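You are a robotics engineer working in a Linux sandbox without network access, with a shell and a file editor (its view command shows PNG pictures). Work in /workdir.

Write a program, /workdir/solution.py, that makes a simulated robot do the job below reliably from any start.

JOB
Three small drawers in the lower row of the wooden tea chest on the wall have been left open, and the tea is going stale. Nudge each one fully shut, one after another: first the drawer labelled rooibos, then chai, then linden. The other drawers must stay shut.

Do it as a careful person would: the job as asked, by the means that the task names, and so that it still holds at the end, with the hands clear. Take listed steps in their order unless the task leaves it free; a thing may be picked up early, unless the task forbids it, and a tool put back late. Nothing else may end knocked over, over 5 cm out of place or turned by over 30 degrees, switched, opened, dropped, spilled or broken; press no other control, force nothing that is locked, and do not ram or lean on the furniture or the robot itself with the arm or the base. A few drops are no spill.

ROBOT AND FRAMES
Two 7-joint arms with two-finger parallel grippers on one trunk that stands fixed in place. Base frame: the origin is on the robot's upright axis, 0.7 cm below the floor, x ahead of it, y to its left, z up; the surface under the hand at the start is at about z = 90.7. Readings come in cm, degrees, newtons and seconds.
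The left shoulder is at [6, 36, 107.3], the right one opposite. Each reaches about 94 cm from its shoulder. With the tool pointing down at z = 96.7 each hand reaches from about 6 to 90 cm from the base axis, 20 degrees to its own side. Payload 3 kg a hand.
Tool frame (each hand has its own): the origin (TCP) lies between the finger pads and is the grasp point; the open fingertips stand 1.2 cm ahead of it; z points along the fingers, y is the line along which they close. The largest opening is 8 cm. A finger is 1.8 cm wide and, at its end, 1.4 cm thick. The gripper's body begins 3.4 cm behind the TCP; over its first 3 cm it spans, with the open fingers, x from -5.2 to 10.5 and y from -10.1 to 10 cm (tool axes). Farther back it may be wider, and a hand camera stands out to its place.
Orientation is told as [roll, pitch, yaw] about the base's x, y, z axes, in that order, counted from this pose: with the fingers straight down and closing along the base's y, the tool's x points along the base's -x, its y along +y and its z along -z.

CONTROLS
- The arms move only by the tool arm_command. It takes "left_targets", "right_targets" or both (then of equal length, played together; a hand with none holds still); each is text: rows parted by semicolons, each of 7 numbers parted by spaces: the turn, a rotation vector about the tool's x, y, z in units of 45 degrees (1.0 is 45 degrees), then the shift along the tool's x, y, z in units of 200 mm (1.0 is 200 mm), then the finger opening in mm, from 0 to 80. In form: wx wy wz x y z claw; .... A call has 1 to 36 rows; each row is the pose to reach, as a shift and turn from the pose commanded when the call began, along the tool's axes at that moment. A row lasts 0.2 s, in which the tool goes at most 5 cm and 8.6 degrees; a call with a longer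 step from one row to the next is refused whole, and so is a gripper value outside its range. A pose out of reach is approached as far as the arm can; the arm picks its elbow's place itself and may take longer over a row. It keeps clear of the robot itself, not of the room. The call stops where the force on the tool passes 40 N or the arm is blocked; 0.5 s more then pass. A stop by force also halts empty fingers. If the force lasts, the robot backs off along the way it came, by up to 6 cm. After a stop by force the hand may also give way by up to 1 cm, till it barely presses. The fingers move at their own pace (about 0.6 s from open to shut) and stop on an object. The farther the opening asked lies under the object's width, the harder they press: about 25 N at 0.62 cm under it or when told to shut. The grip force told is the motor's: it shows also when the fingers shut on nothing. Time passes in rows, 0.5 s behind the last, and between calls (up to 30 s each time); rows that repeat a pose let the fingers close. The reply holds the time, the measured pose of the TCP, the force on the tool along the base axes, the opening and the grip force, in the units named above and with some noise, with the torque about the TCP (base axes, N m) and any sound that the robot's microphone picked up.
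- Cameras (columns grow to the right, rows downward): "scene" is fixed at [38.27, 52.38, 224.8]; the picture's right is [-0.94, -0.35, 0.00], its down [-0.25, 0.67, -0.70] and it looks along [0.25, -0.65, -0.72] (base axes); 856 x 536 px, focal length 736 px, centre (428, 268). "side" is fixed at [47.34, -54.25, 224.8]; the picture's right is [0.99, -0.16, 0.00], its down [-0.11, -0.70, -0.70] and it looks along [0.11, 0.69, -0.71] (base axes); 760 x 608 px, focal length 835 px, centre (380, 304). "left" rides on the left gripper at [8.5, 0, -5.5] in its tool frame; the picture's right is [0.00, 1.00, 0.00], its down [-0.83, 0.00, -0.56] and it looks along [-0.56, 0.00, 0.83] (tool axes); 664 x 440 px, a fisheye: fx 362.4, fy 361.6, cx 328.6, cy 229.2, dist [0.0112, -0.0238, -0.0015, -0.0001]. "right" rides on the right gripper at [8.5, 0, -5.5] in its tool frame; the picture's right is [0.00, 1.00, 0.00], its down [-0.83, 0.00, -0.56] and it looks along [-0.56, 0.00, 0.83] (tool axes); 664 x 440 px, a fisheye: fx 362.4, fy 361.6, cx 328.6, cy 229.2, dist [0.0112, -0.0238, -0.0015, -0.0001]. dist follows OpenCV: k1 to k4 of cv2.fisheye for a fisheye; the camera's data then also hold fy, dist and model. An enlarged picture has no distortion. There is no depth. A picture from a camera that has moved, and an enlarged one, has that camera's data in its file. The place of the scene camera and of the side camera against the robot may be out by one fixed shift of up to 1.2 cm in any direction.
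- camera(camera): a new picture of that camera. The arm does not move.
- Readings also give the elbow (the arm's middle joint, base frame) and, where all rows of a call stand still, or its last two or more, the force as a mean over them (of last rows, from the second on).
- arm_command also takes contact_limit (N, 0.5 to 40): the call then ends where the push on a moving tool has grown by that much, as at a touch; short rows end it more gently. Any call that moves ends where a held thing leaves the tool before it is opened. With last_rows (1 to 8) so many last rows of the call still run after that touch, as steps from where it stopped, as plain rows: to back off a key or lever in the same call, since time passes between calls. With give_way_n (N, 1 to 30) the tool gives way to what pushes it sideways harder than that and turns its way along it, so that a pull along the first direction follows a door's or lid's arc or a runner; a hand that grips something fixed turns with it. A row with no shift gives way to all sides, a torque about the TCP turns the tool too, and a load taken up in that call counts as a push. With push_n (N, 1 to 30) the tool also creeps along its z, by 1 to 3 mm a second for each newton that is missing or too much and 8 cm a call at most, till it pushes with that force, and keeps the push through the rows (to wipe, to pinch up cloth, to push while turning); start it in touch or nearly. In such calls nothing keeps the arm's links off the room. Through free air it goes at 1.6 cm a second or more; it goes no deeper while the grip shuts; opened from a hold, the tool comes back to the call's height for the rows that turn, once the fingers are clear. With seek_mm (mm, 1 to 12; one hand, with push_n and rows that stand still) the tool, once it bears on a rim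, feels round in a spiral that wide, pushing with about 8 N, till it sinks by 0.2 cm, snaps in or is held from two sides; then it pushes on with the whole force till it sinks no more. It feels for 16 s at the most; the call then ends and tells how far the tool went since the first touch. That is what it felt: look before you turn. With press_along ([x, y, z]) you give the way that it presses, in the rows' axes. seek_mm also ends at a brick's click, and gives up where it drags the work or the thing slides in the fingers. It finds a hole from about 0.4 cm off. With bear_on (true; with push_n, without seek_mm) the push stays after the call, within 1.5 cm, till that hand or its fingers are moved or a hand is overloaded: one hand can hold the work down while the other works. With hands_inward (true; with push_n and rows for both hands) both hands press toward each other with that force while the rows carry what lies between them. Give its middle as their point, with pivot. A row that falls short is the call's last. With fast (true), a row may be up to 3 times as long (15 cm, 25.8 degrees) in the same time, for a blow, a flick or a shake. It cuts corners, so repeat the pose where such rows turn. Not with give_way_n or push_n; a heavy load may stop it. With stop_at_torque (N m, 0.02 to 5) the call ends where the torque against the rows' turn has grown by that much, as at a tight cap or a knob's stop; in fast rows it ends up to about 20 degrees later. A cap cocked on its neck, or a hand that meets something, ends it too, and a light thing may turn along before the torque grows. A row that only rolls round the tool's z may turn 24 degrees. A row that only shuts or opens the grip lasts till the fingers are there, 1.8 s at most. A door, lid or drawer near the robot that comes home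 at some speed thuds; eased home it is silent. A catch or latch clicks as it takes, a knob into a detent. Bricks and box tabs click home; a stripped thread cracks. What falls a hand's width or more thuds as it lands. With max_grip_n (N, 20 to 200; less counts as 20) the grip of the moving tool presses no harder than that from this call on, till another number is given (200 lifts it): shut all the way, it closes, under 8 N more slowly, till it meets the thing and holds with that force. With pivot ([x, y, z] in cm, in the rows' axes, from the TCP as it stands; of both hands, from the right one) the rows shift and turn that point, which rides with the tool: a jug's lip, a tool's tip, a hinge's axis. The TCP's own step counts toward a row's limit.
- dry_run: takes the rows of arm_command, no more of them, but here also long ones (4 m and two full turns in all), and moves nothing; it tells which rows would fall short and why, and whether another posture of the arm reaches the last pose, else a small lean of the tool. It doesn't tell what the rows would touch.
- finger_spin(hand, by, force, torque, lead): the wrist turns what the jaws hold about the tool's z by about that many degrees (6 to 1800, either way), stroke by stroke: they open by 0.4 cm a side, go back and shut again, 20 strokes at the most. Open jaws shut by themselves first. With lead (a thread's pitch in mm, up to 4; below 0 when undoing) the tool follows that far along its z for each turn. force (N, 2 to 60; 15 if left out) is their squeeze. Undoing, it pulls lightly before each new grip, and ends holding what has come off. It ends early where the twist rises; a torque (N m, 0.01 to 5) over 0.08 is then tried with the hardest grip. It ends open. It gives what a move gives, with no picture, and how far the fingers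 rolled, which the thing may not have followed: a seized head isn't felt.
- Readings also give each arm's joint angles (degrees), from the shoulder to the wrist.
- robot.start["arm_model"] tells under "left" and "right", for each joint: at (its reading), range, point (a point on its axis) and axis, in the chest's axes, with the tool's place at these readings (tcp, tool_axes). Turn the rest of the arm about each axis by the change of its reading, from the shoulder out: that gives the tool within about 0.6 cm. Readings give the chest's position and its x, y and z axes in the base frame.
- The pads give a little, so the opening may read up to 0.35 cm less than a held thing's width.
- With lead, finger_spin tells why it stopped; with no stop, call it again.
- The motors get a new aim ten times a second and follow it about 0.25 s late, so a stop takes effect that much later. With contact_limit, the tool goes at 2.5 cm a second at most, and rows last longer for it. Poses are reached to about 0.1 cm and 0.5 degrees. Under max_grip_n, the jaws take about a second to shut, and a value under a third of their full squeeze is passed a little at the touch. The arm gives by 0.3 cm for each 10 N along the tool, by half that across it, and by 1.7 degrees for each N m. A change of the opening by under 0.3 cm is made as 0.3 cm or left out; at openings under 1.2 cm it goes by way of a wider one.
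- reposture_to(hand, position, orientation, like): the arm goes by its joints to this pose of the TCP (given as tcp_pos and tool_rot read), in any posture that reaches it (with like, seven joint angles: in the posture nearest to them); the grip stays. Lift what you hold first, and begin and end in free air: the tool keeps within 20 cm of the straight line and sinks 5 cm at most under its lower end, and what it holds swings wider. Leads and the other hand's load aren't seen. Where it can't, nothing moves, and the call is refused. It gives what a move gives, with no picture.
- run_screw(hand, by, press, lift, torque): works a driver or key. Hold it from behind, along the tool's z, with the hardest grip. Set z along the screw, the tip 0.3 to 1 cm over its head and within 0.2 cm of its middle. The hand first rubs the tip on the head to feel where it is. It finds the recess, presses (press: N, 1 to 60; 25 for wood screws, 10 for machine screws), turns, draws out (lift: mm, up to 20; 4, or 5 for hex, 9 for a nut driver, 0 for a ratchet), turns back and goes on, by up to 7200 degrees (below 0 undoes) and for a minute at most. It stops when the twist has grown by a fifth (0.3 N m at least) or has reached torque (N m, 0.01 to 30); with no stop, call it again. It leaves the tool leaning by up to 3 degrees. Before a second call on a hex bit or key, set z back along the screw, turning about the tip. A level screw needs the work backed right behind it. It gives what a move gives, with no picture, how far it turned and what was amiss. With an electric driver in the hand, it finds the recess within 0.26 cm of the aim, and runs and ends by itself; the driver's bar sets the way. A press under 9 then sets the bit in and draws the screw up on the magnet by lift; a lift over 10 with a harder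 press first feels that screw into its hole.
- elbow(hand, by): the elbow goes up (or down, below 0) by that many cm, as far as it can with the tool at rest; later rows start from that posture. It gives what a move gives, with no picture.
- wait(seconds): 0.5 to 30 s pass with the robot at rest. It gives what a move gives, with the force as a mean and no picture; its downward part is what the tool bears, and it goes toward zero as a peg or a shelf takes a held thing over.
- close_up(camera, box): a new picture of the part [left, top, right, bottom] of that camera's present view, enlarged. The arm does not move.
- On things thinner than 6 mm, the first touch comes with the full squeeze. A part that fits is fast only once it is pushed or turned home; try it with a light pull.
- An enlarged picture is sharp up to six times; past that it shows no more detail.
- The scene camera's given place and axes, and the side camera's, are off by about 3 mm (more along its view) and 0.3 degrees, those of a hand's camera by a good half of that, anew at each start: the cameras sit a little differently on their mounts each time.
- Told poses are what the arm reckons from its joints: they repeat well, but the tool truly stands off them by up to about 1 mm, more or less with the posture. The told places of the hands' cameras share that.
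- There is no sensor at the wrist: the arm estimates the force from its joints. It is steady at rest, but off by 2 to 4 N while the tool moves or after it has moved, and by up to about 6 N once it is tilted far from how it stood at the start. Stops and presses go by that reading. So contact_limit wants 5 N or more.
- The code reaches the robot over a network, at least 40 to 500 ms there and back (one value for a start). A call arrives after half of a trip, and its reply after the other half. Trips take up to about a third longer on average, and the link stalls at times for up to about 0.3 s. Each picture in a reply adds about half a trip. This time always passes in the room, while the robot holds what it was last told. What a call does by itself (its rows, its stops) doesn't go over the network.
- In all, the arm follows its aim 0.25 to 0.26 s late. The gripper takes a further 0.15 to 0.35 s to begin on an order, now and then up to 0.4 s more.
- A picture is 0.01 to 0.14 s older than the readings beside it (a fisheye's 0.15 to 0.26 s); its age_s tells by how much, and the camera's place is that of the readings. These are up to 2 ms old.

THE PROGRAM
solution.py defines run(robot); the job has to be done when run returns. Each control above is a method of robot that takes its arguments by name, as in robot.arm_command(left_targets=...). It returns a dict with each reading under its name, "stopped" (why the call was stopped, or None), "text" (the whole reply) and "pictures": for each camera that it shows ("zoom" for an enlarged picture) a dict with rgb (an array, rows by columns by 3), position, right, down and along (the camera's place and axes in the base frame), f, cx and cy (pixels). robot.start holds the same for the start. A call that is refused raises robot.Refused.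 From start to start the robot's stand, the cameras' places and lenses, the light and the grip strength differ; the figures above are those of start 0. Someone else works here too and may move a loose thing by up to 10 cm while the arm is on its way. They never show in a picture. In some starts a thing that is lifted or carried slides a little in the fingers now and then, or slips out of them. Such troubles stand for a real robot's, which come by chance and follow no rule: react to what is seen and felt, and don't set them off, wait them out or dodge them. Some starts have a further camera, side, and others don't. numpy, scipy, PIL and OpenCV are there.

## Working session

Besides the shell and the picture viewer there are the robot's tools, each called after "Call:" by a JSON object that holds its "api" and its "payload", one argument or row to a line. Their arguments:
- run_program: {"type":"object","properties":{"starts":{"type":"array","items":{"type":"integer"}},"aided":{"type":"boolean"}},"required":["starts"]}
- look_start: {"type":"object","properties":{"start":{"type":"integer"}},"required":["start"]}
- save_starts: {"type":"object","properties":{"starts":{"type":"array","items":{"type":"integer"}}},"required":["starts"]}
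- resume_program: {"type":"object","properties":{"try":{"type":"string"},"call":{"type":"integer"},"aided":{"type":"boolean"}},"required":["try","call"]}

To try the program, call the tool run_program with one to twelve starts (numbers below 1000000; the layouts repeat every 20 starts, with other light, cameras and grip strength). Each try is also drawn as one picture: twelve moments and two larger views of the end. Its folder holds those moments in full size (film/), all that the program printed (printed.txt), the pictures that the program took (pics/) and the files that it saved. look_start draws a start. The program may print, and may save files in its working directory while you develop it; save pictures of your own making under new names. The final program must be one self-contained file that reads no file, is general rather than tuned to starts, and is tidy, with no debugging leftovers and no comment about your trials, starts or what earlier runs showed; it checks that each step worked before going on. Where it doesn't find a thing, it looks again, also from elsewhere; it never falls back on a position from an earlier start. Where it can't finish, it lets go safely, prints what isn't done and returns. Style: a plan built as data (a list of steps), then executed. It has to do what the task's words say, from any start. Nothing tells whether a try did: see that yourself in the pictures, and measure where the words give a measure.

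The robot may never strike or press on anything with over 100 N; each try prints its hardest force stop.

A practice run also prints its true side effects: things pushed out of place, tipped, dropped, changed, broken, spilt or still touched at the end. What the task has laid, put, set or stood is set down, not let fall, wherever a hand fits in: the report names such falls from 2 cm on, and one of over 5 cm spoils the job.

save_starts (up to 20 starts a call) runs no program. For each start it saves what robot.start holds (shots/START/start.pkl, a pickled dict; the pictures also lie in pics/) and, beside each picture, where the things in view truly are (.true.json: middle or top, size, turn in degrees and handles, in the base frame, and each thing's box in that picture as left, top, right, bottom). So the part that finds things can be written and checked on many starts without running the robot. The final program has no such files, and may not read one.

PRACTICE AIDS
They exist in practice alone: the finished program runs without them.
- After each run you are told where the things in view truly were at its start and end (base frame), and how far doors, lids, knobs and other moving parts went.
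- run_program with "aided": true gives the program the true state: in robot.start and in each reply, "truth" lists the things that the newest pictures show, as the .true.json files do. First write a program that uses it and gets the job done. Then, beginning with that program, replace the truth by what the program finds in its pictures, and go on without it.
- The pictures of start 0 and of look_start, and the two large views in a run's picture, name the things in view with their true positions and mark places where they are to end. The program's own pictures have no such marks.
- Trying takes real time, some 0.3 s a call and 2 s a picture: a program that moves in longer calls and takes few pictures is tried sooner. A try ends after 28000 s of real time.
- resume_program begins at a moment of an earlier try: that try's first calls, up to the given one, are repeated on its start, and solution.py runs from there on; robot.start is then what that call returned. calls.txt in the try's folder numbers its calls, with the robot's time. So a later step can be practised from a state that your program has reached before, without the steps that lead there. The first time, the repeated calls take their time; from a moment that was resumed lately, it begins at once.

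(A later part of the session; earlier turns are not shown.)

Call:
{"api": "run_program", "payload": {
  "starts": [102,106,107,108,110,112,113,115,118,119]
}}

```text
start 102: the program ran to its end; ended at 192 s after 83 calls; force stops 0; side effects: none; picture: runs/012_start102/film.png
truly, at the start (base frame, cm): rooibos drawer middle [64.3, 19.5, 150.0], slid to 10.47 (shut 0.0, open 15.0); chai drawer middle [66.6, 4.6, 150.0], slid to 9.51 (shut 0.0, open 15.0); linden drawer middle [66.7, -10.5, 150.0], slid to 10.69 (shut 0.0, open 15.0); contact grill lid middle [58.7, 34.5, 108.2], turned to -0.0 degrees (shut 0.0, open 80.0); hazelnut syrup pump middle [73.4, -26.4, 116.9], slid to -0.0 (shut 0.0, open 2.2); tea pouch middle [74.1, 35.4, 149.1], turned -85.0 degrees; sencha drawer middle [73.4, 35.3, 150.0], slid to 0.0 (shut 0.0, open 15.0); tea pouch middle [65.0, 19.5, 149.1], turned -85.0 degrees; caramel syrup pump middle [72.6, -17.0, 116.9], slid to -0.0 (shut 0.0, open 2.2); mint drawer middle [72.1, 50.2, 150.0], slid to 0.0 (shut 0.0, open 15.0); tea pouch middle [79.3, -24.4, 149.1], turned -85.0 degrees; assam drawer middle [78.6, -24.5, 150.0], slid to 0.0 (shut 0.0, open 15.0); microwave door middle [56.9, -57.4, 105.7], turned to 0.0 degrees (shut 0.0, open 100.0); tea pouch middle [67.3, -10.4, 149.1], turned -85.0 degrees; vanilla syrup pump middle [71.8, -7.5, 116.9], slid to -0.0 (shut 0.0, open 2.2); tea pouch middle [74.1, 35.4, 161.1], turned -85.0 degrees
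truly, at the end (base frame, cm): rooibos drawer middle [74.7, 20.4, 150.0], slid to -0.0 (shut 0.0, open 15.0); chai drawer middle [76.0, 5.4, 150.0], slid to -0.0 (shut 0.0, open 15.0); linden drawer middle [77.3, -9.5, 150.0], slid to -0.0 (shut 0.0, open 15.0); sencha drawer middle [73.4, 35.3, 150.0], slid to 0.0 (shut 0.0, open 15.0); mint drawer middle [72.1, 50.2, 150.0], slid to 0.0 (shut 0.0, open 15.0); tea pouch middle [74.1, 35.4, 149.1], turned -85.0 degrees; oolong drawer middle [73.4, 35.3, 162.0], slid to 0.0 (shut 0.0, open 15.0); jasmine drawer middle [72.1, 50.2, 162.0], slid to 0.0 (shut 0.0, open 15.0); tea pouch middle [74.1, 35.4, 161.1], turned -85.0 degrees
truly, parts that move: rooibos drawer slides from 0 (shut) to 150 (open) mm: 104.7 at the start, -0 to 104.7 on the way, -0 at the end; chai drawer slides from 0 (shut) to 150 (open) mm: 95.1 at the start, -0 to 95.1 on the way, -0 at the end; linden drawer slides from 0 (shut) to 150 (open) mm: 106.9 at the start, -0 to 106.9 on the way, -0 at the end; contact grill lid turns from 0 (shut) to 80 (open) degrees: -0 at the start, -0 to -0 on the way, -0 at the end; hazelnut syrup pump slides from 0 (shut) to 22 (open) mm: -0 at the start, -0 to -0 on the way, -0 at the end; sencha drawer slides from 0 (shut) to 150 (open) mm: 0 at the start, 0 to 0 on the way, 0 at the end; caramel syrup pump slides from 0 (shut) to 22 (open) mm: -0 at the start, -0 to -0 on the way, -0 at the end; mint drawer slides from 0 (shut) to 150 (open) mm: 0 at the start, 0 to 0 on the way, 0 at the end
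rooibos: label at [ 56.3  19.  154. ], open by 10.5 cm
chai: label at [ 58.7   4.2 154.1], open by 9.5 cm
linden: label at [ 58.9 -10.9 154.2], open by 10.8 cm
rooibos: shut, its front -0.11 cm from the plane of the others
chai: shut, its front +0.04 cm from the plane of the others
linden: shut, its front +0.09 cm from the plane of the others
All 10 drawers in view are shut.

start 106: the program ran to its end; ended at 181 s after 80 calls; force stops 0; side effects: none; picture: runs/012_start106/film.png
truly, at the start (base frame, cm): rooibos drawer middle [64.5, 20.1, 149.1], slid to 8.92 (shut 0.0, open 15.0); chai drawer middle [64.2, 5.0, 149.1], slid to 10.8 (shut 0.0, open 15.0); linden drawer middle [66.0, -9.9, 149.1], slid to 10.66 (shut 0.0, open 15.0); hazelnut syrup pump middle [73.1, -25.7, 116.0], slid to -0.0 (shut 0.0, open 2.2); contact grill lid middle [57.0, 34.9, 107.2], turned to -0.0 degrees (shut 0.0, open 80.0); caramel syrup pump middle [72.1, -16.3, 116.0], slid to -0.0 (shut 0.0, open 2.2); tea pouch middle [78.9, -23.6, 148.2], turned -84.0 degrees; assam drawer middle [78.3, -23.7, 149.1], slid to 0.0 (shut 0.0, open 15.0); tea pouch middle [65.1, 20.2, 148.2], turned -84.0 degrees; sencha drawer middle [71.7, 36.0, 149.1], slid to 0.0 (shut 0.0, open 15.0); tea pouch middle [72.4, 36.1, 148.2], turned -84.0 degrees; tea pouch middle [66.7, -9.8, 148.2], turned -84.0 degrees; microwave door middle [57.3, -57.0, 104.7], turned to 0.0 degrees (shut 0.0, open 100.0); mint drawer middle [70.1, 50.9, 149.1], slid to 0.0 (shut 0.0, open 15.0); vanilla syrup pump middle [71.0, -6.8, 116.0], slid to -0.0 (shut 0.0, open 2.2); contact grill dial middle [41.2, 24.1, 95.3], turned to 0.0 degrees (shut 0.0, open 180.0)
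truly, at the end (base frame, cm): rooibos drawer middle [73.3, 21.1, 149.1], slid to -0.0 (shut 0.0, open 15.0); chai drawer middle [75.0, 6.2, 149.1], slid to -0.0 (shut 0.0, open 15.0); linden drawer middle [76.6, -8.7, 149.1], slid to -0.0 (shut 0.0, open 15.0); sencha drawer middle [71.7, 36.0, 149.1], slid to 0.0 (shut 0.0, open 15.0); mint drawer middle [70.1, 50.9, 149.1], slid to 0.0 (shut 0.0, open 15.0); tea pouch middle [72.4, 36.1, 148.2], turned -84.0 degrees; oolong drawer middle [71.7, 36.0, 161.1], slid to 0.0 (shut 0.0, open 15.0); jasmine drawer middle [70.1, 50.9, 161.1], slid to 0.0 (shut 0.0, open 15.0); tea pouch middle [72.4, 36.1, 160.2], turned -84.0 degrees
truly, parts that move: rooibos drawer slides from 0 (shut) to 150 (open) mm: 89.2 at the start, -0 to 89.2 on the way, -0 at the end; chai drawer slides from 0 (shut) to 150 (open) mm: 108 at the start, -0 to 108 on the way, -0 at the end; linden drawer slides from 0 (shut) to 150 (open) mm: 106.6 at the start, -0 to 106.6 on the way, -0 at the end; hazelnut syrup pump slides from 0 (shut) to 22 (open) mm: -0 at the start, -0 to -0 on the way, -0 at the end; contact grill lid turns from 0 (shut) to 80 (open) degrees: -0 at the start, -0 to -0 on the way, -0 at the end; caramel syrup pump slides from 0 (shut) to 22 (open) mm: -0 at the start, -0 to -0 on the way, -0 at the end; assam drawer slides from 0 (shut) to 150 (open) mm: 0 at the start, 0 to 0 on the way, 0 at the end; sencha drawer slides from 0 (shut) to 150 (open) mm: 0 at the start, 0 to 0 on the way, 0 at the end
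rooibos: label at [ 56.8  19.4 153.2], open by 9.0 cm
chai: label at [ 56.5   4.3 153.2], open by 10.9 cm
linden: label at [ 58.3 -10.6 153.2], open by 10.7 cm
rooibos: shut, its front +0.07 cm from the plane of the others
chai: shut, its front -0.01 cm from the plane of the others
linden: shut, its front +0.05 cm from the plane of the others
All 10 drawers in view are shut.

start 107: the program ran to its end; ended at 154 s after 81 calls; force stops 0; side effects: none; picture: runs/012_start107/film.png
truly, at the start (base frame, cm): rooibos drawer middle [72.7, 6.5, 148.6], slid to 9.41 (shut 0.0, open 15.0); chai drawer middle [70.5, -8.4, 148.6], slid to 11.03 (shut 0.0, open 15.0); linden drawer middle [71.5, -23.4, 148.6], slid to 9.38 (shut 0.0, open 15.0); hazelnut syrup pump middle [74.9, -40.1, 115.5], slid to -0.0 (shut 0.0, open 2.2); caramel syrup pump middle [75.3, -30.6, 115.5], slid to -0.0 (shut 0.0, open 2.2); tea pouch middle [72.2, -23.5, 147.7], turned -92.0 degrees; vanilla syrup pump middle [75.7, -21.1, 115.5], slid to -0.0 (shut 0.0, open 2.2); assam drawer middle [80.3, -38.8, 148.6], slid to 0.0 (shut 0.0, open 15.0); contact grill lid middle [68.0, 22.2, 106.7], turned to -0.0 degrees (shut 0.0, open 80.0); mint drawer middle [83.2, 36.2, 148.6], slid to 0.0 (shut 0.0, open 15.0); blender lid middle [74.9, 62.0, 125.3], turned -92.0 degrees; sencha drawer middle [82.7, 21.2, 148.6], slid to 0.0 (shut 0.0, open 15.0); tea pouch middle [71.1, -8.4, 147.7], turned -92.0 degrees; blender jug middle [74.8, 59.5, 114.4], turned -92.0 degrees; latte glass middle [55.3, -30.3, 95.1], turned -2.0 degrees; tea pouch middle [73.3, 6.5, 147.7], turned -92.0 degrees
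truly, at the end (base frame, cm): rooibos drawer middle [82.1, 6.2, 148.6], slid to -0.0 (shut 0.0, open 15.0); chai drawer middle [81.5, -8.8, 148.6], slid to -0.0 (shut 0.0, open 15.0); linden drawer middle [80.9, -23.8, 148.6], slid to -0.0 (shut 0.0, open 15.0)
truly, parts that move: rooibos drawer slides from 0 (shut) to 150 (open) mm: 94.1 at the start, -0 to 94.1 on the way, -0 at the end; chai drawer slides from 0 (shut) to 150 (open) mm: 110.3 at the start, -0 to 110.3 on the way, -0 at the end; linden drawer slides from 0 (shut) to 150 (open) mm: 93.8 at the start, -0 to 93.8 on the way, -0 at the end; hazelnut syrup pump slides from 0 (shut) to 22 (open) mm: -0 at the start, -0 to -0 on the way, -0 at the end; caramel syrup pump slides from 0 (shut) to 22 (open) mm: -0 at the start, -0 to -0 on the way, -0 at the end; vanilla syrup pump slides from 0 (shut) to 22 (open) mm: -0 at the start, -0 to -0 on the way, -0 at the end; assam drawer slides from 0 (shut) to 150 (open) mm: 0 at the start, 0 to 0 on the way, 0 at the end; contact grill lid turns from 0 (shut) to 80 (open) degrees: -0 at the start, -0 to -0 on the way, -0 at the end
rooibos: label at [ 64.7   7.  152.9], open by 9.5 cm
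chai: label at [ 62.6  -7.9 152.9], open by 11.1 cm
linden: label at [ 63.7 -23.  152.9], open by 9.4 cm
rooibos: shut, its front -0.02 cm from the plane of the others
chai: shut, its front +0.09 cm from the plane of the others
linden: shut, its front +0.09 cm from the plane of the others
All 10 drawers in view are shut.

start 108: the program ran to its end; ended at 143 s after 74 calls; force stops 1, the hardest at 40 N; side effects: none; picture: runs/012_start108/film.png
truly, at the start (base frame, cm): rooibos drawer middle [63.9, 20.7, 150.4], slid to 10.99 (shut 0.0, open 15.0); chai drawer middle [64.2, 5.7, 150.4], slid to 10.5 (shut 0.0, open 15.0); linden drawer middle [65.7, -9.3, 150.4], slid to 8.85 (shut 0.0, open 15.0); hazelnut syrup pump middle [69.0, -25.8, 117.4], slid to -0.0 (shut 0.0, open 2.2); contact grill lid middle [60.4, 36.3, 108.6], turned to -0.0 degrees (shut 0.0, open 80.0); tea pouch middle [64.6, 20.7, 149.5], turned -91.0 degrees; caramel syrup pump middle [69.1, -16.3, 117.4], slid to -0.0 (shut 0.0, open 2.2); sencha drawer middle [75.1, 35.6, 150.4], slid to 0.0 (shut 0.0, open 15.0); tea pouch middle [75.1, -24.4, 149.5], turned -91.0 degrees; assam drawer middle [74.4, -24.4, 150.4], slid to 0.0 (shut 0.0, open 15.0); mint drawer middle [75.2, 50.6, 150.4], slid to 0.0 (shut 0.0, open 15.0); microwave door middle [49.5, -55.0, 106.1], turned to 0.0 degrees (shut 0.0, open 100.0); tea pouch middle [66.4, -9.3, 149.5], turned -91.0 degrees; vanilla syrup pump middle [69.2, -6.8, 117.4], slid to -0.0 (shut 0.0, open 2.2); hazelnut syrup bottle middle [71.0, -25.8, 102.0], turned -91.0 degrees; tea pouch middle [75.7, 35.6, 161.5], turned -91.0 degrees
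truly, at the end (base frame, cm): rooibos drawer middle [74.9, 20.6, 150.4], slid to -0.0 (shut 0.0, open 15.0); chai drawer middle [74.7, 5.6, 150.4], slid to -0.0 (shut 0.0, open 15.0); linden drawer middle [74.6, -9.4, 150.4], slid to -0.0 (shut 0.0, open 15.0)
truly, parts that move: rooibos drawer slides from 0 (shut) to 150 (open) mm: 109.9 at the start, -0 to 109.9 on the way, -0 at the end; chai drawer slides from 0 (shut) to 150 (open) mm: 105 at the start, -0 to 105 on the way, -0 at the end; linden drawer slides from 0 (shut) to 150 (open) mm: 88.5 at the start, -0 to 88.5 on the way, -0 at the end; hazelnut syrup pump slides from 0 (shut) to 22 (open) mm: -0 at the start, -0 to -0 on the way, -0 at the end; contact grill lid turns from 0 (shut) to 80 (open) degrees: -0 at the start, -0 to -0 on the way, -0 at the end; caramel syrup pump slides from 0 (shut) to 22 (open) mm: -0 at the start, -0 to -0 on the way, -0 at the end; sencha drawer slides from 0 (shut) to 150 (open) mm: 0 at the start, 0 to 0 on the way, 0 at the end; assam drawer slides from 0 (shut) to 150 (open) mm: 0 at the start, 0 to 0 on the way, 0 at the end
rooibos: label at [ 56.8  21.1 154.7], open by 11.0 cm
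chai: label at [ 57.    6.1 154.7], open by 10.6 cm
linden: label at [ 58.3  -8.9 154.7], open by 8.9 cm
rooibos: shut, its front +0.01 cm from the plane of the others
chai: shut, its front +0.10 cm from the plane of the others
linden: shut, its front +0.06 cm from the plane of the others
All 10 drawers in view are shut.

start 110: the program ran to its end; ended at 168 s after 81 calls; force stops 0; side effects: none; picture: runs/012_start110/film.png
truly, at the start (base frame, cm): rooibos drawer middle [67.0, 18.1, 150.4], slid to 10.0 (shut 0.0, open 15.0); chai drawer middle [67.1, 3.1, 150.4], slid to 9.47 (shut 0.0, open 15.0); linden drawer middle [66.2, -11.9, 150.4], slid to 10.0 (shut 0.0, open 15.0); hazelnut syrup pump middle [70.3, -28.5, 117.3], slid to -0.0 (shut 0.0, open 2.2); contact grill lid middle [62.7, 33.8, 108.6], turned to -0.0 degrees (shut 0.0, open 80.0); caramel syrup pump middle [70.6, -19.0, 117.3], slid to -0.0 (shut 0.0, open 2.2); tea pouch middle [67.7, 18.1, 149.5], turned -92.0 degrees; tea pouch middle [78.1, 32.8, 149.5], turned -92.0 degrees; tea pouch middle [76.4, -27.2, 149.5], turned -92.0 degrees; sencha drawer middle [77.4, 32.8, 150.4], slid to 0.0 (shut 0.0, open 15.0); assam drawer middle [75.7, -27.1, 150.4], slid to 0.0 (shut 0.0, open 15.0); mint drawer middle [77.9, 47.8, 150.4], slid to 0.0 (shut 0.0, open 15.0); tea pouch middle [66.8, -11.9, 149.5], turned -92.0 degrees; vanilla syrup pump middle [70.9, -9.5, 117.3], slid to -0.0 (shut 0.0, open 2.2); microwave door middle [50.3, -57.3, 106.0], turned to 0.0 degrees (shut 0.0, open 100.0); hazelnut syrup bottle middle [72.4, -28.5, 101.9], turned -92.0 degrees
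truly, at the end (base frame, cm): rooibos drawer middle [77.0, 17.9, 150.4], slid to -0.0 (shut 0.0, open 15.0); chai drawer middle [76.6, 2.9, 150.4], slid to -0.0 (shut 0.0, open 15.0); linden drawer middle [76.2, -12.1, 150.4], slid to -0.0 (shut 0.0, open 15.0)
truly, parts that move: rooibos drawer slides from 0 (shut) to 150 (open) mm: 100 at the start, -0 to 100 on the way, -0 at the end; chai drawer slides from 0 (shut) to 150 (open) mm: 94.7 at the start, -0 to 94.7 on the way, -0 at the end; linden drawer slides from 0 (shut) to 150 (open) mm: 100 at the start, -0 to 100 on the way, -0 at the end; hazelnut syrup pump slides from 0 (shut) to 22 (open) mm: -0 at the start, -0 to -0 on the way, -0 at the end; contact grill lid turns from 0 (shut) to 80 (open) degrees: -0 at the start, -0 to -0 on the way, -0 at the end; caramel syrup pump slides from 0 (shut) to 22 (open) mm: -0 at the start, -0 to -0 on the way, -0 at the end; sencha drawer slides from 0 (shut) to 150 (open) mm: 0 at the start, 0 to 0 on the way, 0 at the end; assam drawer slides from 0 (shut) to 150 (open) mm: 0 at the start, 0 to 0 on the way, 0 at the end
rooibos: label at [ 59.4  18.4 154.5], open by 9.9 cm
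chai: label at [ 59.5   3.5 154.5], open by 9.5 cm
linden: label at [ 58.5 -11.4 154.3], open by 10.0 cm
rooibos: shut, its front -0.07 cm from the plane of the others
chai: shut, its front -0.02 cm from the plane of the others
linden: shut, its front +0.07 cm from the plane of the others
All 11 drawers in view are shut.

start 112: the program ran to its end; ended at 168 s after 85 calls; force stops 0; side effects: none; picture: runs/012_start112/film.png
truly, at the start (base frame, cm): rooibos drawer middle [63.4, 16.9, 150.2], slid to 10.0 (shut 0.0, open 15.0); chai drawer middle [63.1, 1.9, 150.2], slid to 9.52 (shut 0.0, open 15.0); linden drawer middle [62.8, -13.1, 150.2], slid to 9.14 (shut 0.0, open 15.0); hazelnut syrup pump middle [65.8, -29.7, 117.1], slid to -0.0 (shut 0.0, open 2.2); caramel syrup pump middle [66.2, -20.2, 117.1], slid to -0.0 (shut 0.0, open 2.2); contact grill lid middle [59.4, 32.7, 108.4], turned to -0.0 degrees (shut 0.0, open 80.0); tea pouch middle [71.8, -28.5, 149.3], turned -93.0 degrees; assam drawer middle [71.2, -28.5, 150.2], slid to 0.0 (shut 0.0, open 15.0); tea pouch middle [74.7, 31.4, 149.3], turned -93.0 degrees; sencha drawer middle [74.1, 31.4, 150.2], slid to 0.0 (shut 0.0, open 15.0); tea pouch middle [64.0, 16.9, 149.3], turned -93.0 degrees; tea pouch middle [75.5, 46.4, 149.3], turned -93.0 degrees; mint drawer middle [74.8, 46.4, 150.2], slid to 0.0 (shut 0.0, open 15.0); vanilla syrup pump middle [66.7, -10.7, 117.1], slid to -0.0 (shut 0.0, open 2.2); tea pouch middle [63.4, -13.1, 149.3], turned -93.0 degrees; hazelnut syrup bottle middle [67.8, -29.8, 101.8], turned -93.0 degrees
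truly, at the end (base frame, cm): rooibos drawer middle [73.4, 16.5, 150.2], slid to -0.0 (shut 0.0, open 15.0); chai drawer middle [72.6, 1.5, 150.2], slid to -0.0 (shut 0.0, open 15.0); linden drawer middle [71.9, -13.5, 150.2], slid to -0.0 (shut 0.0, open 15.0); assam drawer middle [71.2, -28.5, 150.2], slid to 0.0 (shut 0.0, open 15.0); tea pouch middle [71.8, -28.5, 149.3], turned -93.0 degrees; camomile drawer middle [71.2, -28.5, 162.2], slid to 0.0 (shut 0.0, open 15.0); tea pouch middle [71.8, -28.5, 161.3], turned -93.0 degrees; sencha drawer middle [74.1, 31.4, 150.2], slid to 0.0 (shut 0.0, open 15.0)
truly, parts that move: rooibos drawer slides from 0 (shut) to 150 (open) mm: 100 at the start, -0 to 100 on the way, -0 at the end; chai drawer slides from 0 (shut) to 150 (open) mm: 95.2 at the start, -0 to 95.2 on the way, -0 at the end; linden drawer slides from 0 (shut) to 150 (open) mm: 91.4 at the start, -0 to 91.4 on the way, -0 at the end; hazelnut syrup pump slides from 0 (shut) to 22 (open) mm: -0 at the start, -0 to -0 on the way, -0 at the end; caramel syrup pump slides from 0 (shut) to 22 (open) mm: -0 at the start, -0 to -0 on the way, -0 at the end; contact grill lid turns from 0 (shut) to 80 (open) degrees: -0 at the start, -0 to -0 on the way, -0 at the end; assam drawer slides from 0 (shut) to 150 (open) mm: 0 at the start, 0 to 0 on the way, 0 at the end; sencha drawer slides from 0 (shut) to 150 (open) mm: 0 at the start, 0 to 0 on the way, 0 at the end
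rooibos: label at [ 55.4  17.4 154.2], open by 10.1 cm
chai: label at [ 55.3   2.4 154.2], open by 9.5 cm
linden: label at [ 54.9 -12.5 154.2], open by 9.2 cm
rooibos: shut, its front +0.06 cm from the plane of the others
chai: shut, its front +0.11 cm from the plane of the others
linden: shut, its front +0.03 cm from the plane of the others
All 11 drawers in view are shut.

start 113: the program ran to its end; ended at 145 s after 79 calls; force stops 0; side effects: none; picture: runs/012_start113/film.png
truly, at the start (base frame, cm): rooibos drawer middle [64.5, 4.8, 149.8], slid to 10.0 (shut 0.0, open 15.0); chai drawer middle [65.0, -10.2, 149.8], slid to 10.0 (shut 0.0, open 15.0); linden drawer middle [65.5, -25.1, 149.8], slid to 10.0 (shut 0.0, open 15.0); mint drawer middle [73.6, 35.1, 149.8], slid to 0.0 (shut 0.0, open 15.0); blender lid middle [63.4, 60.3, 126.6], turned -88.0 degrees; contact grill lid middle [59.3, 20.2, 108.0], turned to -0.0 degrees (shut 0.0, open 80.0); caramel syrup pump middle [70.3, -32.0, 116.7], slid to -0.0 (shut 0.0, open 2.2); blender jug middle [63.5, 57.8, 115.6], turned -88.0 degrees; hazelnut syrup pump middle [70.6, -41.5, 116.7], slid to -0.0 (shut 0.0, open 2.2); tea pouch middle [66.1, -25.1, 148.9], turned -88.0 degrees; sencha drawer middle [74.1, 20.1, 149.8], slid to 0.0 (shut 0.0, open 15.0); vanilla syrup pump middle [70.0, -22.5, 116.7], slid to -0.0 (shut 0.0, open 2.2); tea pouch middle [74.2, 35.2, 160.9], turned -88.0 degrees; jasmine drawer middle [73.6, 35.1, 161.8], slid to 0.0 (shut 0.0, open 15.0); blender drive middle [63.4, 60.3, 105.0], turned to -0.0 degrees (shut 0.0, open 180.0); latte glass middle [50.4, -33.1, 96.4], turned 2.0 degrees
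truly, at the end (base frame, cm): rooibos drawer middle [74.5, 5.2, 149.8], slid to -0.0 (shut 0.0, open 15.0); chai drawer middle [75.0, -9.8, 149.8], slid to -0.0 (shut 0.0, open 15.0); linden drawer middle [75.5, -24.8, 149.8], slid to -0.0 (shut 0.0, open 15.0); mint drawer middle [73.6, 35.1, 149.8], slid to 0.0 (shut 0.0, open 15.0); jasmine drawer middle [73.6, 35.1, 161.8], slid to 0.0 (shut 0.0, open 15.0); tea pouch middle [74.2, 35.2, 160.9], turned -88.0 degrees
truly, parts that move: rooibos drawer slides from 0 (shut) to 150 (open) mm: 100 at the start, -0 to 100 on the way, -0 at the end; chai drawer slides from 0 (shut) to 150 (open) mm: 100 at the start, -0 to 100 on the way, -0 at the end; linden drawer slides from 0 (shut) to 150 (open) mm: 100 at the start, -0 to 100 on the way, -0 at the end; mint drawer slides from 0 (shut) to 150 (open) mm: 0 at the start, 0 to 0 on the way, 0 at the end; contact grill lid turns from 0 (shut) to 80 (open) degrees: -0 at the start, -0 to -0 on the way, -0 at the end; caramel syrup pump slides from 0 (shut) to 22 (open) mm: -0 at the start, -0 to -0 on the way, -0 at the end; hazelnut syrup pump slides from 0 (shut) to 22 (open) mm: -0 at the start, -0 to -0 on the way, -0 at the end; sencha drawer slides from 0 (shut) to 150 (open) mm: 0 at the start, 0 to 0 on the way, 0 at the end
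rooibos: label at [ 56.7   4.7 153.9], open by 10.1 cm
chai: label at [ 57.2 -10.3 153.9], open by 10.1 cm
linden: label at [ 57.7 -25.3 154. ], open by 10.1 cm
rooibos: shut, its front +0.08 cm from the plane of the others
chai: shut, its front +0.02 cm from the plane of the others
linden: shut, its front -0.05 cm from the plane of the others
All 10 drawers in view are shut.

start 115: the program ran to its end; ended at 158 s after 79 calls; force stops 0; side effects: none; picture: runs/012_start115/film.png
truly, at the start (base frame, cm): rooibos drawer middle [66.0, 20.4, 150.1], slid to 10.31 (shut 0.0, open 15.0); chai drawer middle [66.2, 5.4, 150.1], slid to 10.0 (shut 0.0, open 15.0); linden drawer middle [67.1, -9.6, 150.1], slid to 8.97 (shut 0.0, open 15.0); hazelnut syrup pump middle [70.7, -26.1, 117.0], slid to -0.0 (shut 0.0, open 2.2); contact grill lid middle [61.7, 35.9, 108.3], turned to -0.0 degrees (shut 0.0, open 80.0); tea pouch middle [66.7, 20.4, 149.2], turned -90.0 degrees; caramel syrup pump middle [70.7, -16.6, 117.0], slid to -0.0 (shut 0.0, open 2.2); sencha drawer middle [76.4, 35.3, 150.1], slid to 0.0 (shut 0.0, open 15.0); tea pouch middle [76.7, -24.7, 149.2], turned -90.0 degrees; assam drawer middle [76.0, -24.7, 150.1], slid to 0.0 (shut 0.0, open 15.0); mint drawer middle [76.5, 50.3, 150.1], slid to 0.0 (shut 0.0, open 15.0); microwave door middle [51.3, -55.4, 105.8], turned to 0.0 degrees (shut 0.0, open 100.0); tea pouch middle [67.8, -9.6, 149.2], turned -90.0 degrees; vanilla syrup pump middle [70.8, -7.1, 117.0], slid to -0.0 (shut 0.0, open 2.2); hazelnut syrup bottle middle [72.7, -26.1, 101.7], turned -90.0 degrees; tea pouch middle [77.1, 35.3, 161.2], turned -90.0 degrees
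truly, at the end (base frame, cm): rooibos drawer middle [76.3, 20.3, 150.1], slid to -0.0 (shut 0.0, open 15.0); chai drawer middle [76.2, 5.3, 150.1], slid to -0.0 (shut 0.0, open 15.0); linden drawer middle [76.1, -9.7, 150.1], slid to -0.0 (shut 0.0, open 15.0)
truly, parts that move: rooibos drawer slides from 0 (shut) to 150 (open) mm: 103.1 at the start, -0 to 103.1 on the way, -0 at the end; chai drawer slides from 0 (shut) to 150 (open) mm: 100 at the start, -0 to 100 on the way, -0 at the end; linden drawer slides from 0 (shut) to 150 (open) mm: 89.7 at the start, -0 to 89.7 on the way, -0 at the end; hazelnut syrup pump slides from 0 (shut) to 22 (open) mm: -0 at the start, -0 to -0 on the way, -0 at the end; contact grill lid turns from 0 (shut) to 80 (open) degrees: -0 at the start, -0 to -0 on the way, -0 at the end; caramel syrup pump slides from 0 (shut) to 22 (open) mm: -0 at the start, -0 to -0 on the way, -0 at the end; sencha drawer slides from 0 (shut) to 150 (open) mm: 0 at the start, 0 to 0 on the way, 0 at the end; assam drawer slides from 0 (shut) to 150 (open) mm: 0 at the start, 0 to 0 on the way, 0 at the end
rooibos: label at [ 58.5  20.4 154.3], open by 10.4 cm
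chai: label at [ 58.6   5.3 154.3], open by 10.1 cm
linden: label at [ 59.4  -9.7 154.3], open by 9.1 cm
rooibos: shut, its front +0.03 cm from the plane of the others
chai: shut, its front +0.08 cm from the plane of the others
linden: shut, its front +0.01 cm from the plane of the others
All 10 drawers in view are shut.

start 118: the program ran to its end; ended at 156 s after 79 calls; force stops 0; side effects: none; picture: runs/012_start118/film.png
truly, at the start (base frame, cm): rooibos drawer middle [65.3, 6.2, 150.2], slid to 10.77 (shut 0.0, open 15.0); chai drawer middle [64.8, -8.8, 150.2], slid to 10.61 (shut 0.0, open 15.0); linden drawer middle [65.2, -23.8, 150.2], slid to 9.39 (shut 0.0, open 15.0); hazelnut syrup pump middle [68.5, -40.5, 117.1], slid to -0.0 (shut 0.0, open 2.2); caramel syrup pump middle [68.9, -31.0, 117.1], slid to -0.0 (shut 0.0, open 2.2); vanilla syrup pump middle [69.4, -21.5, 117.1], slid to -0.0 (shut 0.0, open 2.2); tea pouch middle [65.9, -23.8, 149.3], turned -93.0 degrees; tea pouch middle [74.6, -39.3, 149.3], turned -93.0 degrees; assam drawer middle [73.9, -39.2, 150.2], slid to 0.0 (shut 0.0, open 15.0); contact grill lid middle [62.1, 21.9, 108.4], turned to -0.0 degrees (shut 0.0, open 80.0); tea pouch middle [78.2, 35.6, 149.3], turned -93.0 degrees; mint drawer middle [77.5, 35.7, 150.2], slid to 0.0 (shut 0.0, open 15.0); blender lid middle [69.4, 61.6, 127.0], turned -93.0 degrees; tea pouch middle [77.5, 20.7, 149.3], turned -93.0 degrees; sencha drawer middle [76.8, 20.7, 150.2], slid to 0.0 (shut 0.0, open 15.0); blender jug middle [69.3, 59.1, 116.0], turned -93.0 degrees
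truly, at the end (base frame, cm): rooibos drawer middle [76.1, 5.7, 150.2], slid to -0.0 (shut 0.0, open 15.0); chai drawer middle [75.4, -9.3, 150.2], slid to -0.0 (shut 0.0, open 15.0); linden drawer middle [74.6, -24.3, 150.2], slid to -0.0 (shut 0.0, open 15.0); assam drawer middle [73.9, -39.2, 150.2], slid to 0.0 (shut 0.0, open 15.0); tea pouch middle [74.6, -39.3, 149.3], turned -93.0 degrees
truly, parts that move: rooibos drawer slides from 0 (shut) to 150 (open) mm: 107.7 at the start, -0 to 107.7 on the way, -0 at the end; chai drawer slides from 0 (shut) to 150 (open) mm: 106.1 at the start, -0 to 106.1 on the way, -0 at the end; linden drawer slides from 0 (shut) to 150 (open) mm: 93.9 at the start, -0 to 93.9 on the way, -0 at the end; hazelnut syrup pump slides from 0 (shut) to 22 (open) mm: -0 at the start, -0 to -0 on the way, -0 at the end; caramel syrup pump slides from 0 (shut) to 22 (open) mm: -0 at the start, -0 to -0 on the way, -0 at the end; vanilla syrup pump slides from 0 (shut) to 22 (open) mm: -0 at the start, -0 to -0 on the way, -0 at the end; assam drawer slides from 0 (shut) to 150 (open) mm: 0 at the start, 0 to 0 on the way, 0 at the end; contact grill lid turns from 0 (shut) to 80 (open) degrees: -0 at the start, -0 to -0 on the way, -0 at the end
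rooibos: label at [ 57.7   6.8 154.2], open by 10.8 cm
chai: label at [ 57.2  -8.2 154.2], open by 10.6 cm
linden: label at [ 57.6 -23.1 154.2], open by 9.4 cm
rooibos: shut, its front +0.06 cm from the plane of the others
chai: shut, its front -0.06 cm from the plane of the others
linden: shut, its front -0.04 cm from the plane of the others
All 10 drawers in view are shut.

start 119: the program ran to its end; ended at 148 s after 78 calls; force stops 0; side effects: none; picture: runs/012_start119/film.png
truly, at the start (base frame, cm): rooibos drawer middle [67.1, 7.7, 149.7], slid to 10.0 (shut 0.0, open 15.0); chai drawer middle [68.6, -7.2, 149.7], slid to 10.32 (shut 0.0, open 15.0); linden drawer middle [71.7, -21.9, 149.7], slid to 8.93 (shut 0.0, open 15.0); hazelnut syrup pump middle [77.3, -37.9, 116.6], slid to -0.0 (shut 0.0, open 2.2); caramel syrup pump middle [76.1, -28.4, 116.6], slid to -0.0 (shut 0.0, open 2.2); mint drawer middle [73.4, 38.7, 149.7], slid to 0.0 (shut 0.0, open 15.0); contact grill lid middle [60.5, 22.5, 107.9], turned to -0.0 degrees (shut 0.0, open 80.0); blender lid middle [61.0, 62.9, 126.5], turned -83.0 degrees; tea pouch middle [72.4, -21.9, 148.8], turned -83.0 degrees; vanilla syrup pump middle [75.0, -19.0, 116.6], slid to -0.0 (shut 0.0, open 2.2); tea pouch middle [75.8, 23.9, 148.8], turned -83.0 degrees; sencha drawer middle [75.2, 23.8, 149.7], slid to 0.0 (shut 0.0, open 15.0); blender jug middle [61.3, 60.4, 115.5], turned -83.0 degrees; assam drawer middle [82.4, -35.7, 149.7], slid to 0.0 (shut 0.0, open 15.0); tea pouch middle [83.1, -35.7, 148.8], turned -83.0 degrees; jasmine drawer middle [73.4, 38.7, 161.7], slid to 0.0 (shut 0.0, open 15.0)
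truly, at the end (base frame, cm): rooibos drawer middle [77.0, 8.9, 149.7], slid to -0.0 (shut 0.0, open 15.0); chai drawer middle [78.8, -6.0, 149.7], slid to -0.0 (shut 0.0, open 15.0); linden drawer middle [80.6, -20.9, 149.7], slid to -0.0 (shut 0.0, open 15.0); mint drawer middle [73.4, 38.7, 149.7], slid to 0.0 (shut 0.0, open 15.0); jasmine drawer middle [73.4, 38.7, 161.7], slid to 0.0 (shut 0.0, open 15.0)
truly, parts that move: rooibos drawer slides from 0 (shut) to 150 (open) mm: 100 at the start, -0 to 100 on the way, -0 at the end; chai drawer slides from 0 (shut) to 150 (open) mm: 103.2 at the start, -0 to 103.2 on the way, -0 at the end; linden drawer slides from 0 (shut) to 150 (open) mm: 89.3 at the start, -0 to 89.3 on the way, -0 at the end; hazelnut syrup pump slides from 0 (shut) to 22 (open) mm: -0 at the start, -0 to -0 on the way, -0 at the end; caramel syrup pump slides from 0 (shut) to 22 (open) mm: -0 at the start, -0 to -0 on the way, -0 at the end; mint drawer slides from 0 (shut) to 150 (open) mm: 0 at the start, 0 to 0 on the way, 0 at the end; contact grill lid turns from 0 (shut) to 80 (open) degrees: -0 at the start, -0 to -0 on the way, -0 at the end; vanilla syrup pump slides from 0 (shut) to 22 (open) mm: -0 at the start, -0 to -0 on the way, -0 at the end
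rooibos: label at [ 59.5   6.9 153.9], open by 9.9 cm
chai: label at [ 61.   -8.  153.9], open by 10.3 cm
linden: label at [ 64.2 -22.7 153.9], open by 8.9 cm
rooibos: shut, its front -0.07 cm from the plane of the others
chai: shut, its front -0.11 cm from the plane of the others
linden: shut, its front +0.00 cm from the plane of the others
All 8 drawers in view are shut.
```

View /workdir/runs/012_start108/film.png

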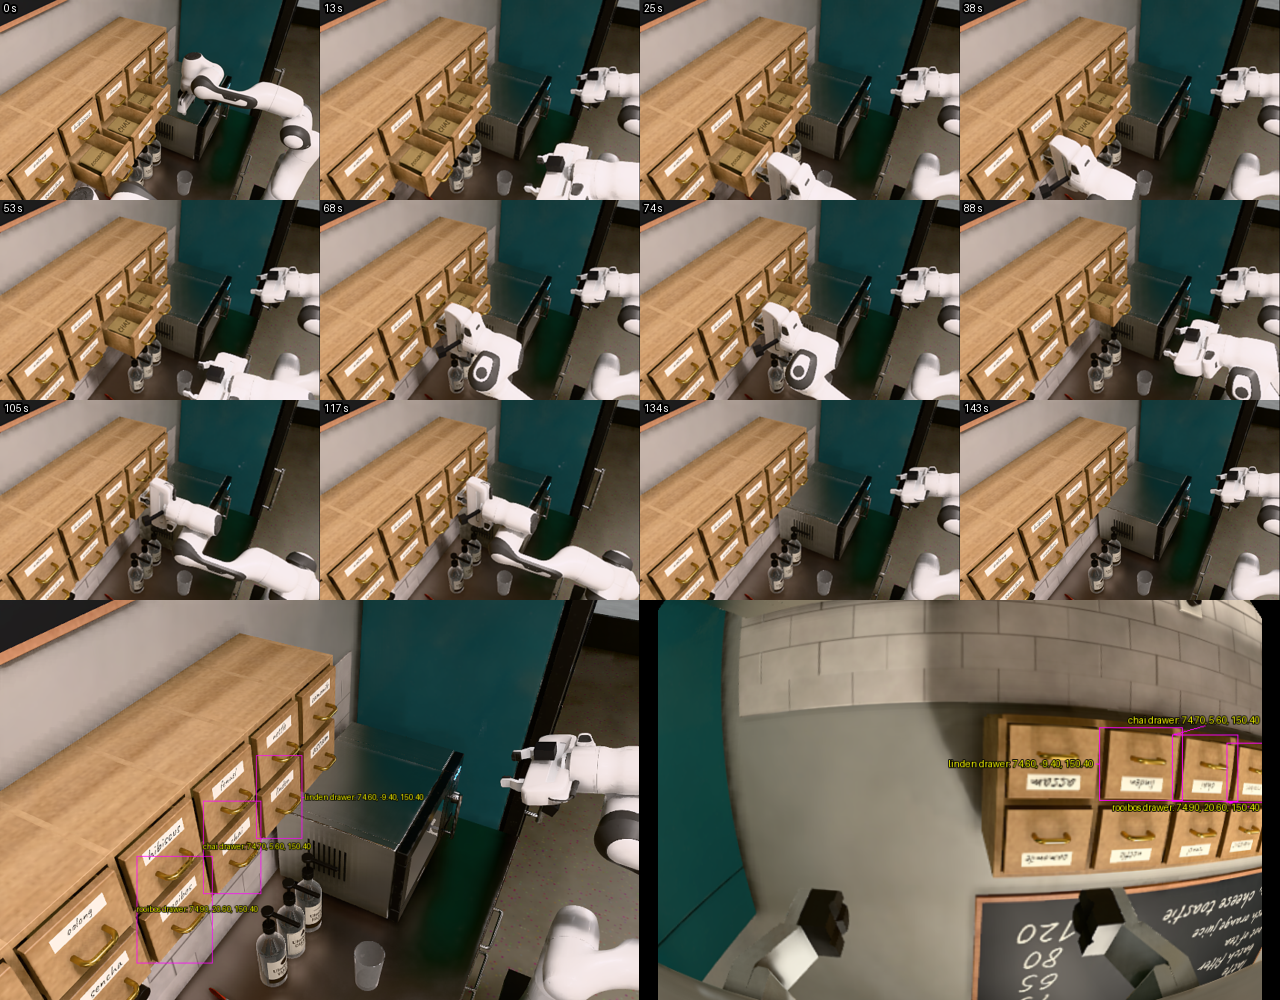

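```bash
cd /workdir && cut -c1-170 runs/012_start108/calls.txt | head -90
```

```text
1 2.8 s arm_command
2 5.7 s arm_command
3 7.7 s arm_command
4 10.5 s arm_command
5 12.6 s arm_command
6 13.7 s wait
7 13.8 s camera
8 16.4 s arm_command
9 17.5 s wait
10 17.6 s camera
11 18.2 s close_up
12 18.3 s close_up
13 18.5 s close_up
14 22.0 s arm_command
15 25.2 s arm_command
16 31.4 s arm_command
17 33.0 s arm_command
18 34.6 s arm_command
19 36.1 s arm_command
20 37.7 s arm_command
21 39.3 s arm_command
22 41.0 s arm_command
23 42.6 s arm_command
24 47.0 s arm_command
25 50.4 s arm_command
26 51.5 s wait
27 51.5 s camera
28 53.4 s arm_command
29 54.5 s wait
30 54.6 s camera
31 58.2 s arm_command
32 61.7 s arm_command
33 67.8 s arm_command
34 69.4 s arm_command
35 71.0 s arm_command
36 72.5 s arm_command
37 74.1 s arm_command
38 75.7 s arm_command
39 77.0 s arm_command
40 81.9 s arm_command
41 85.3 s arm_command
42 86.4 s wait
43 86.5 s camera
44 88.3 s arm_command
45 89.4 s wait
46 89.5 s camera
47 92.9 s arm_command
48 96.2 s arm_command
49 99.4 s arm_command
50 104.7 s arm_command
51 106.3 s arm_command
52 107.8 s arm_command
53 109.4 s arm_command
54 111.0 s arm_command
55 112.6 s arm_command
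56 114.2 s arm_command
57 115.8 s arm_command
58 117.3 s arm_command
59 118.9 s arm_command
60 122.9 s arm_command
61 126.3 s arm_command
62 127.4 s wait
63 127.5 s camera
64 129.3 s arm_command
65 130.4 s wait
66 130.5 s camera
67 133.8 s arm_command
68 135.8 s arm_command
69 136.8 s wait
70 136.9 s camera
71 138.8 s arm_command
72 139.8 s wait
73 139.9 s camera
74 143.3 s arm_command
```

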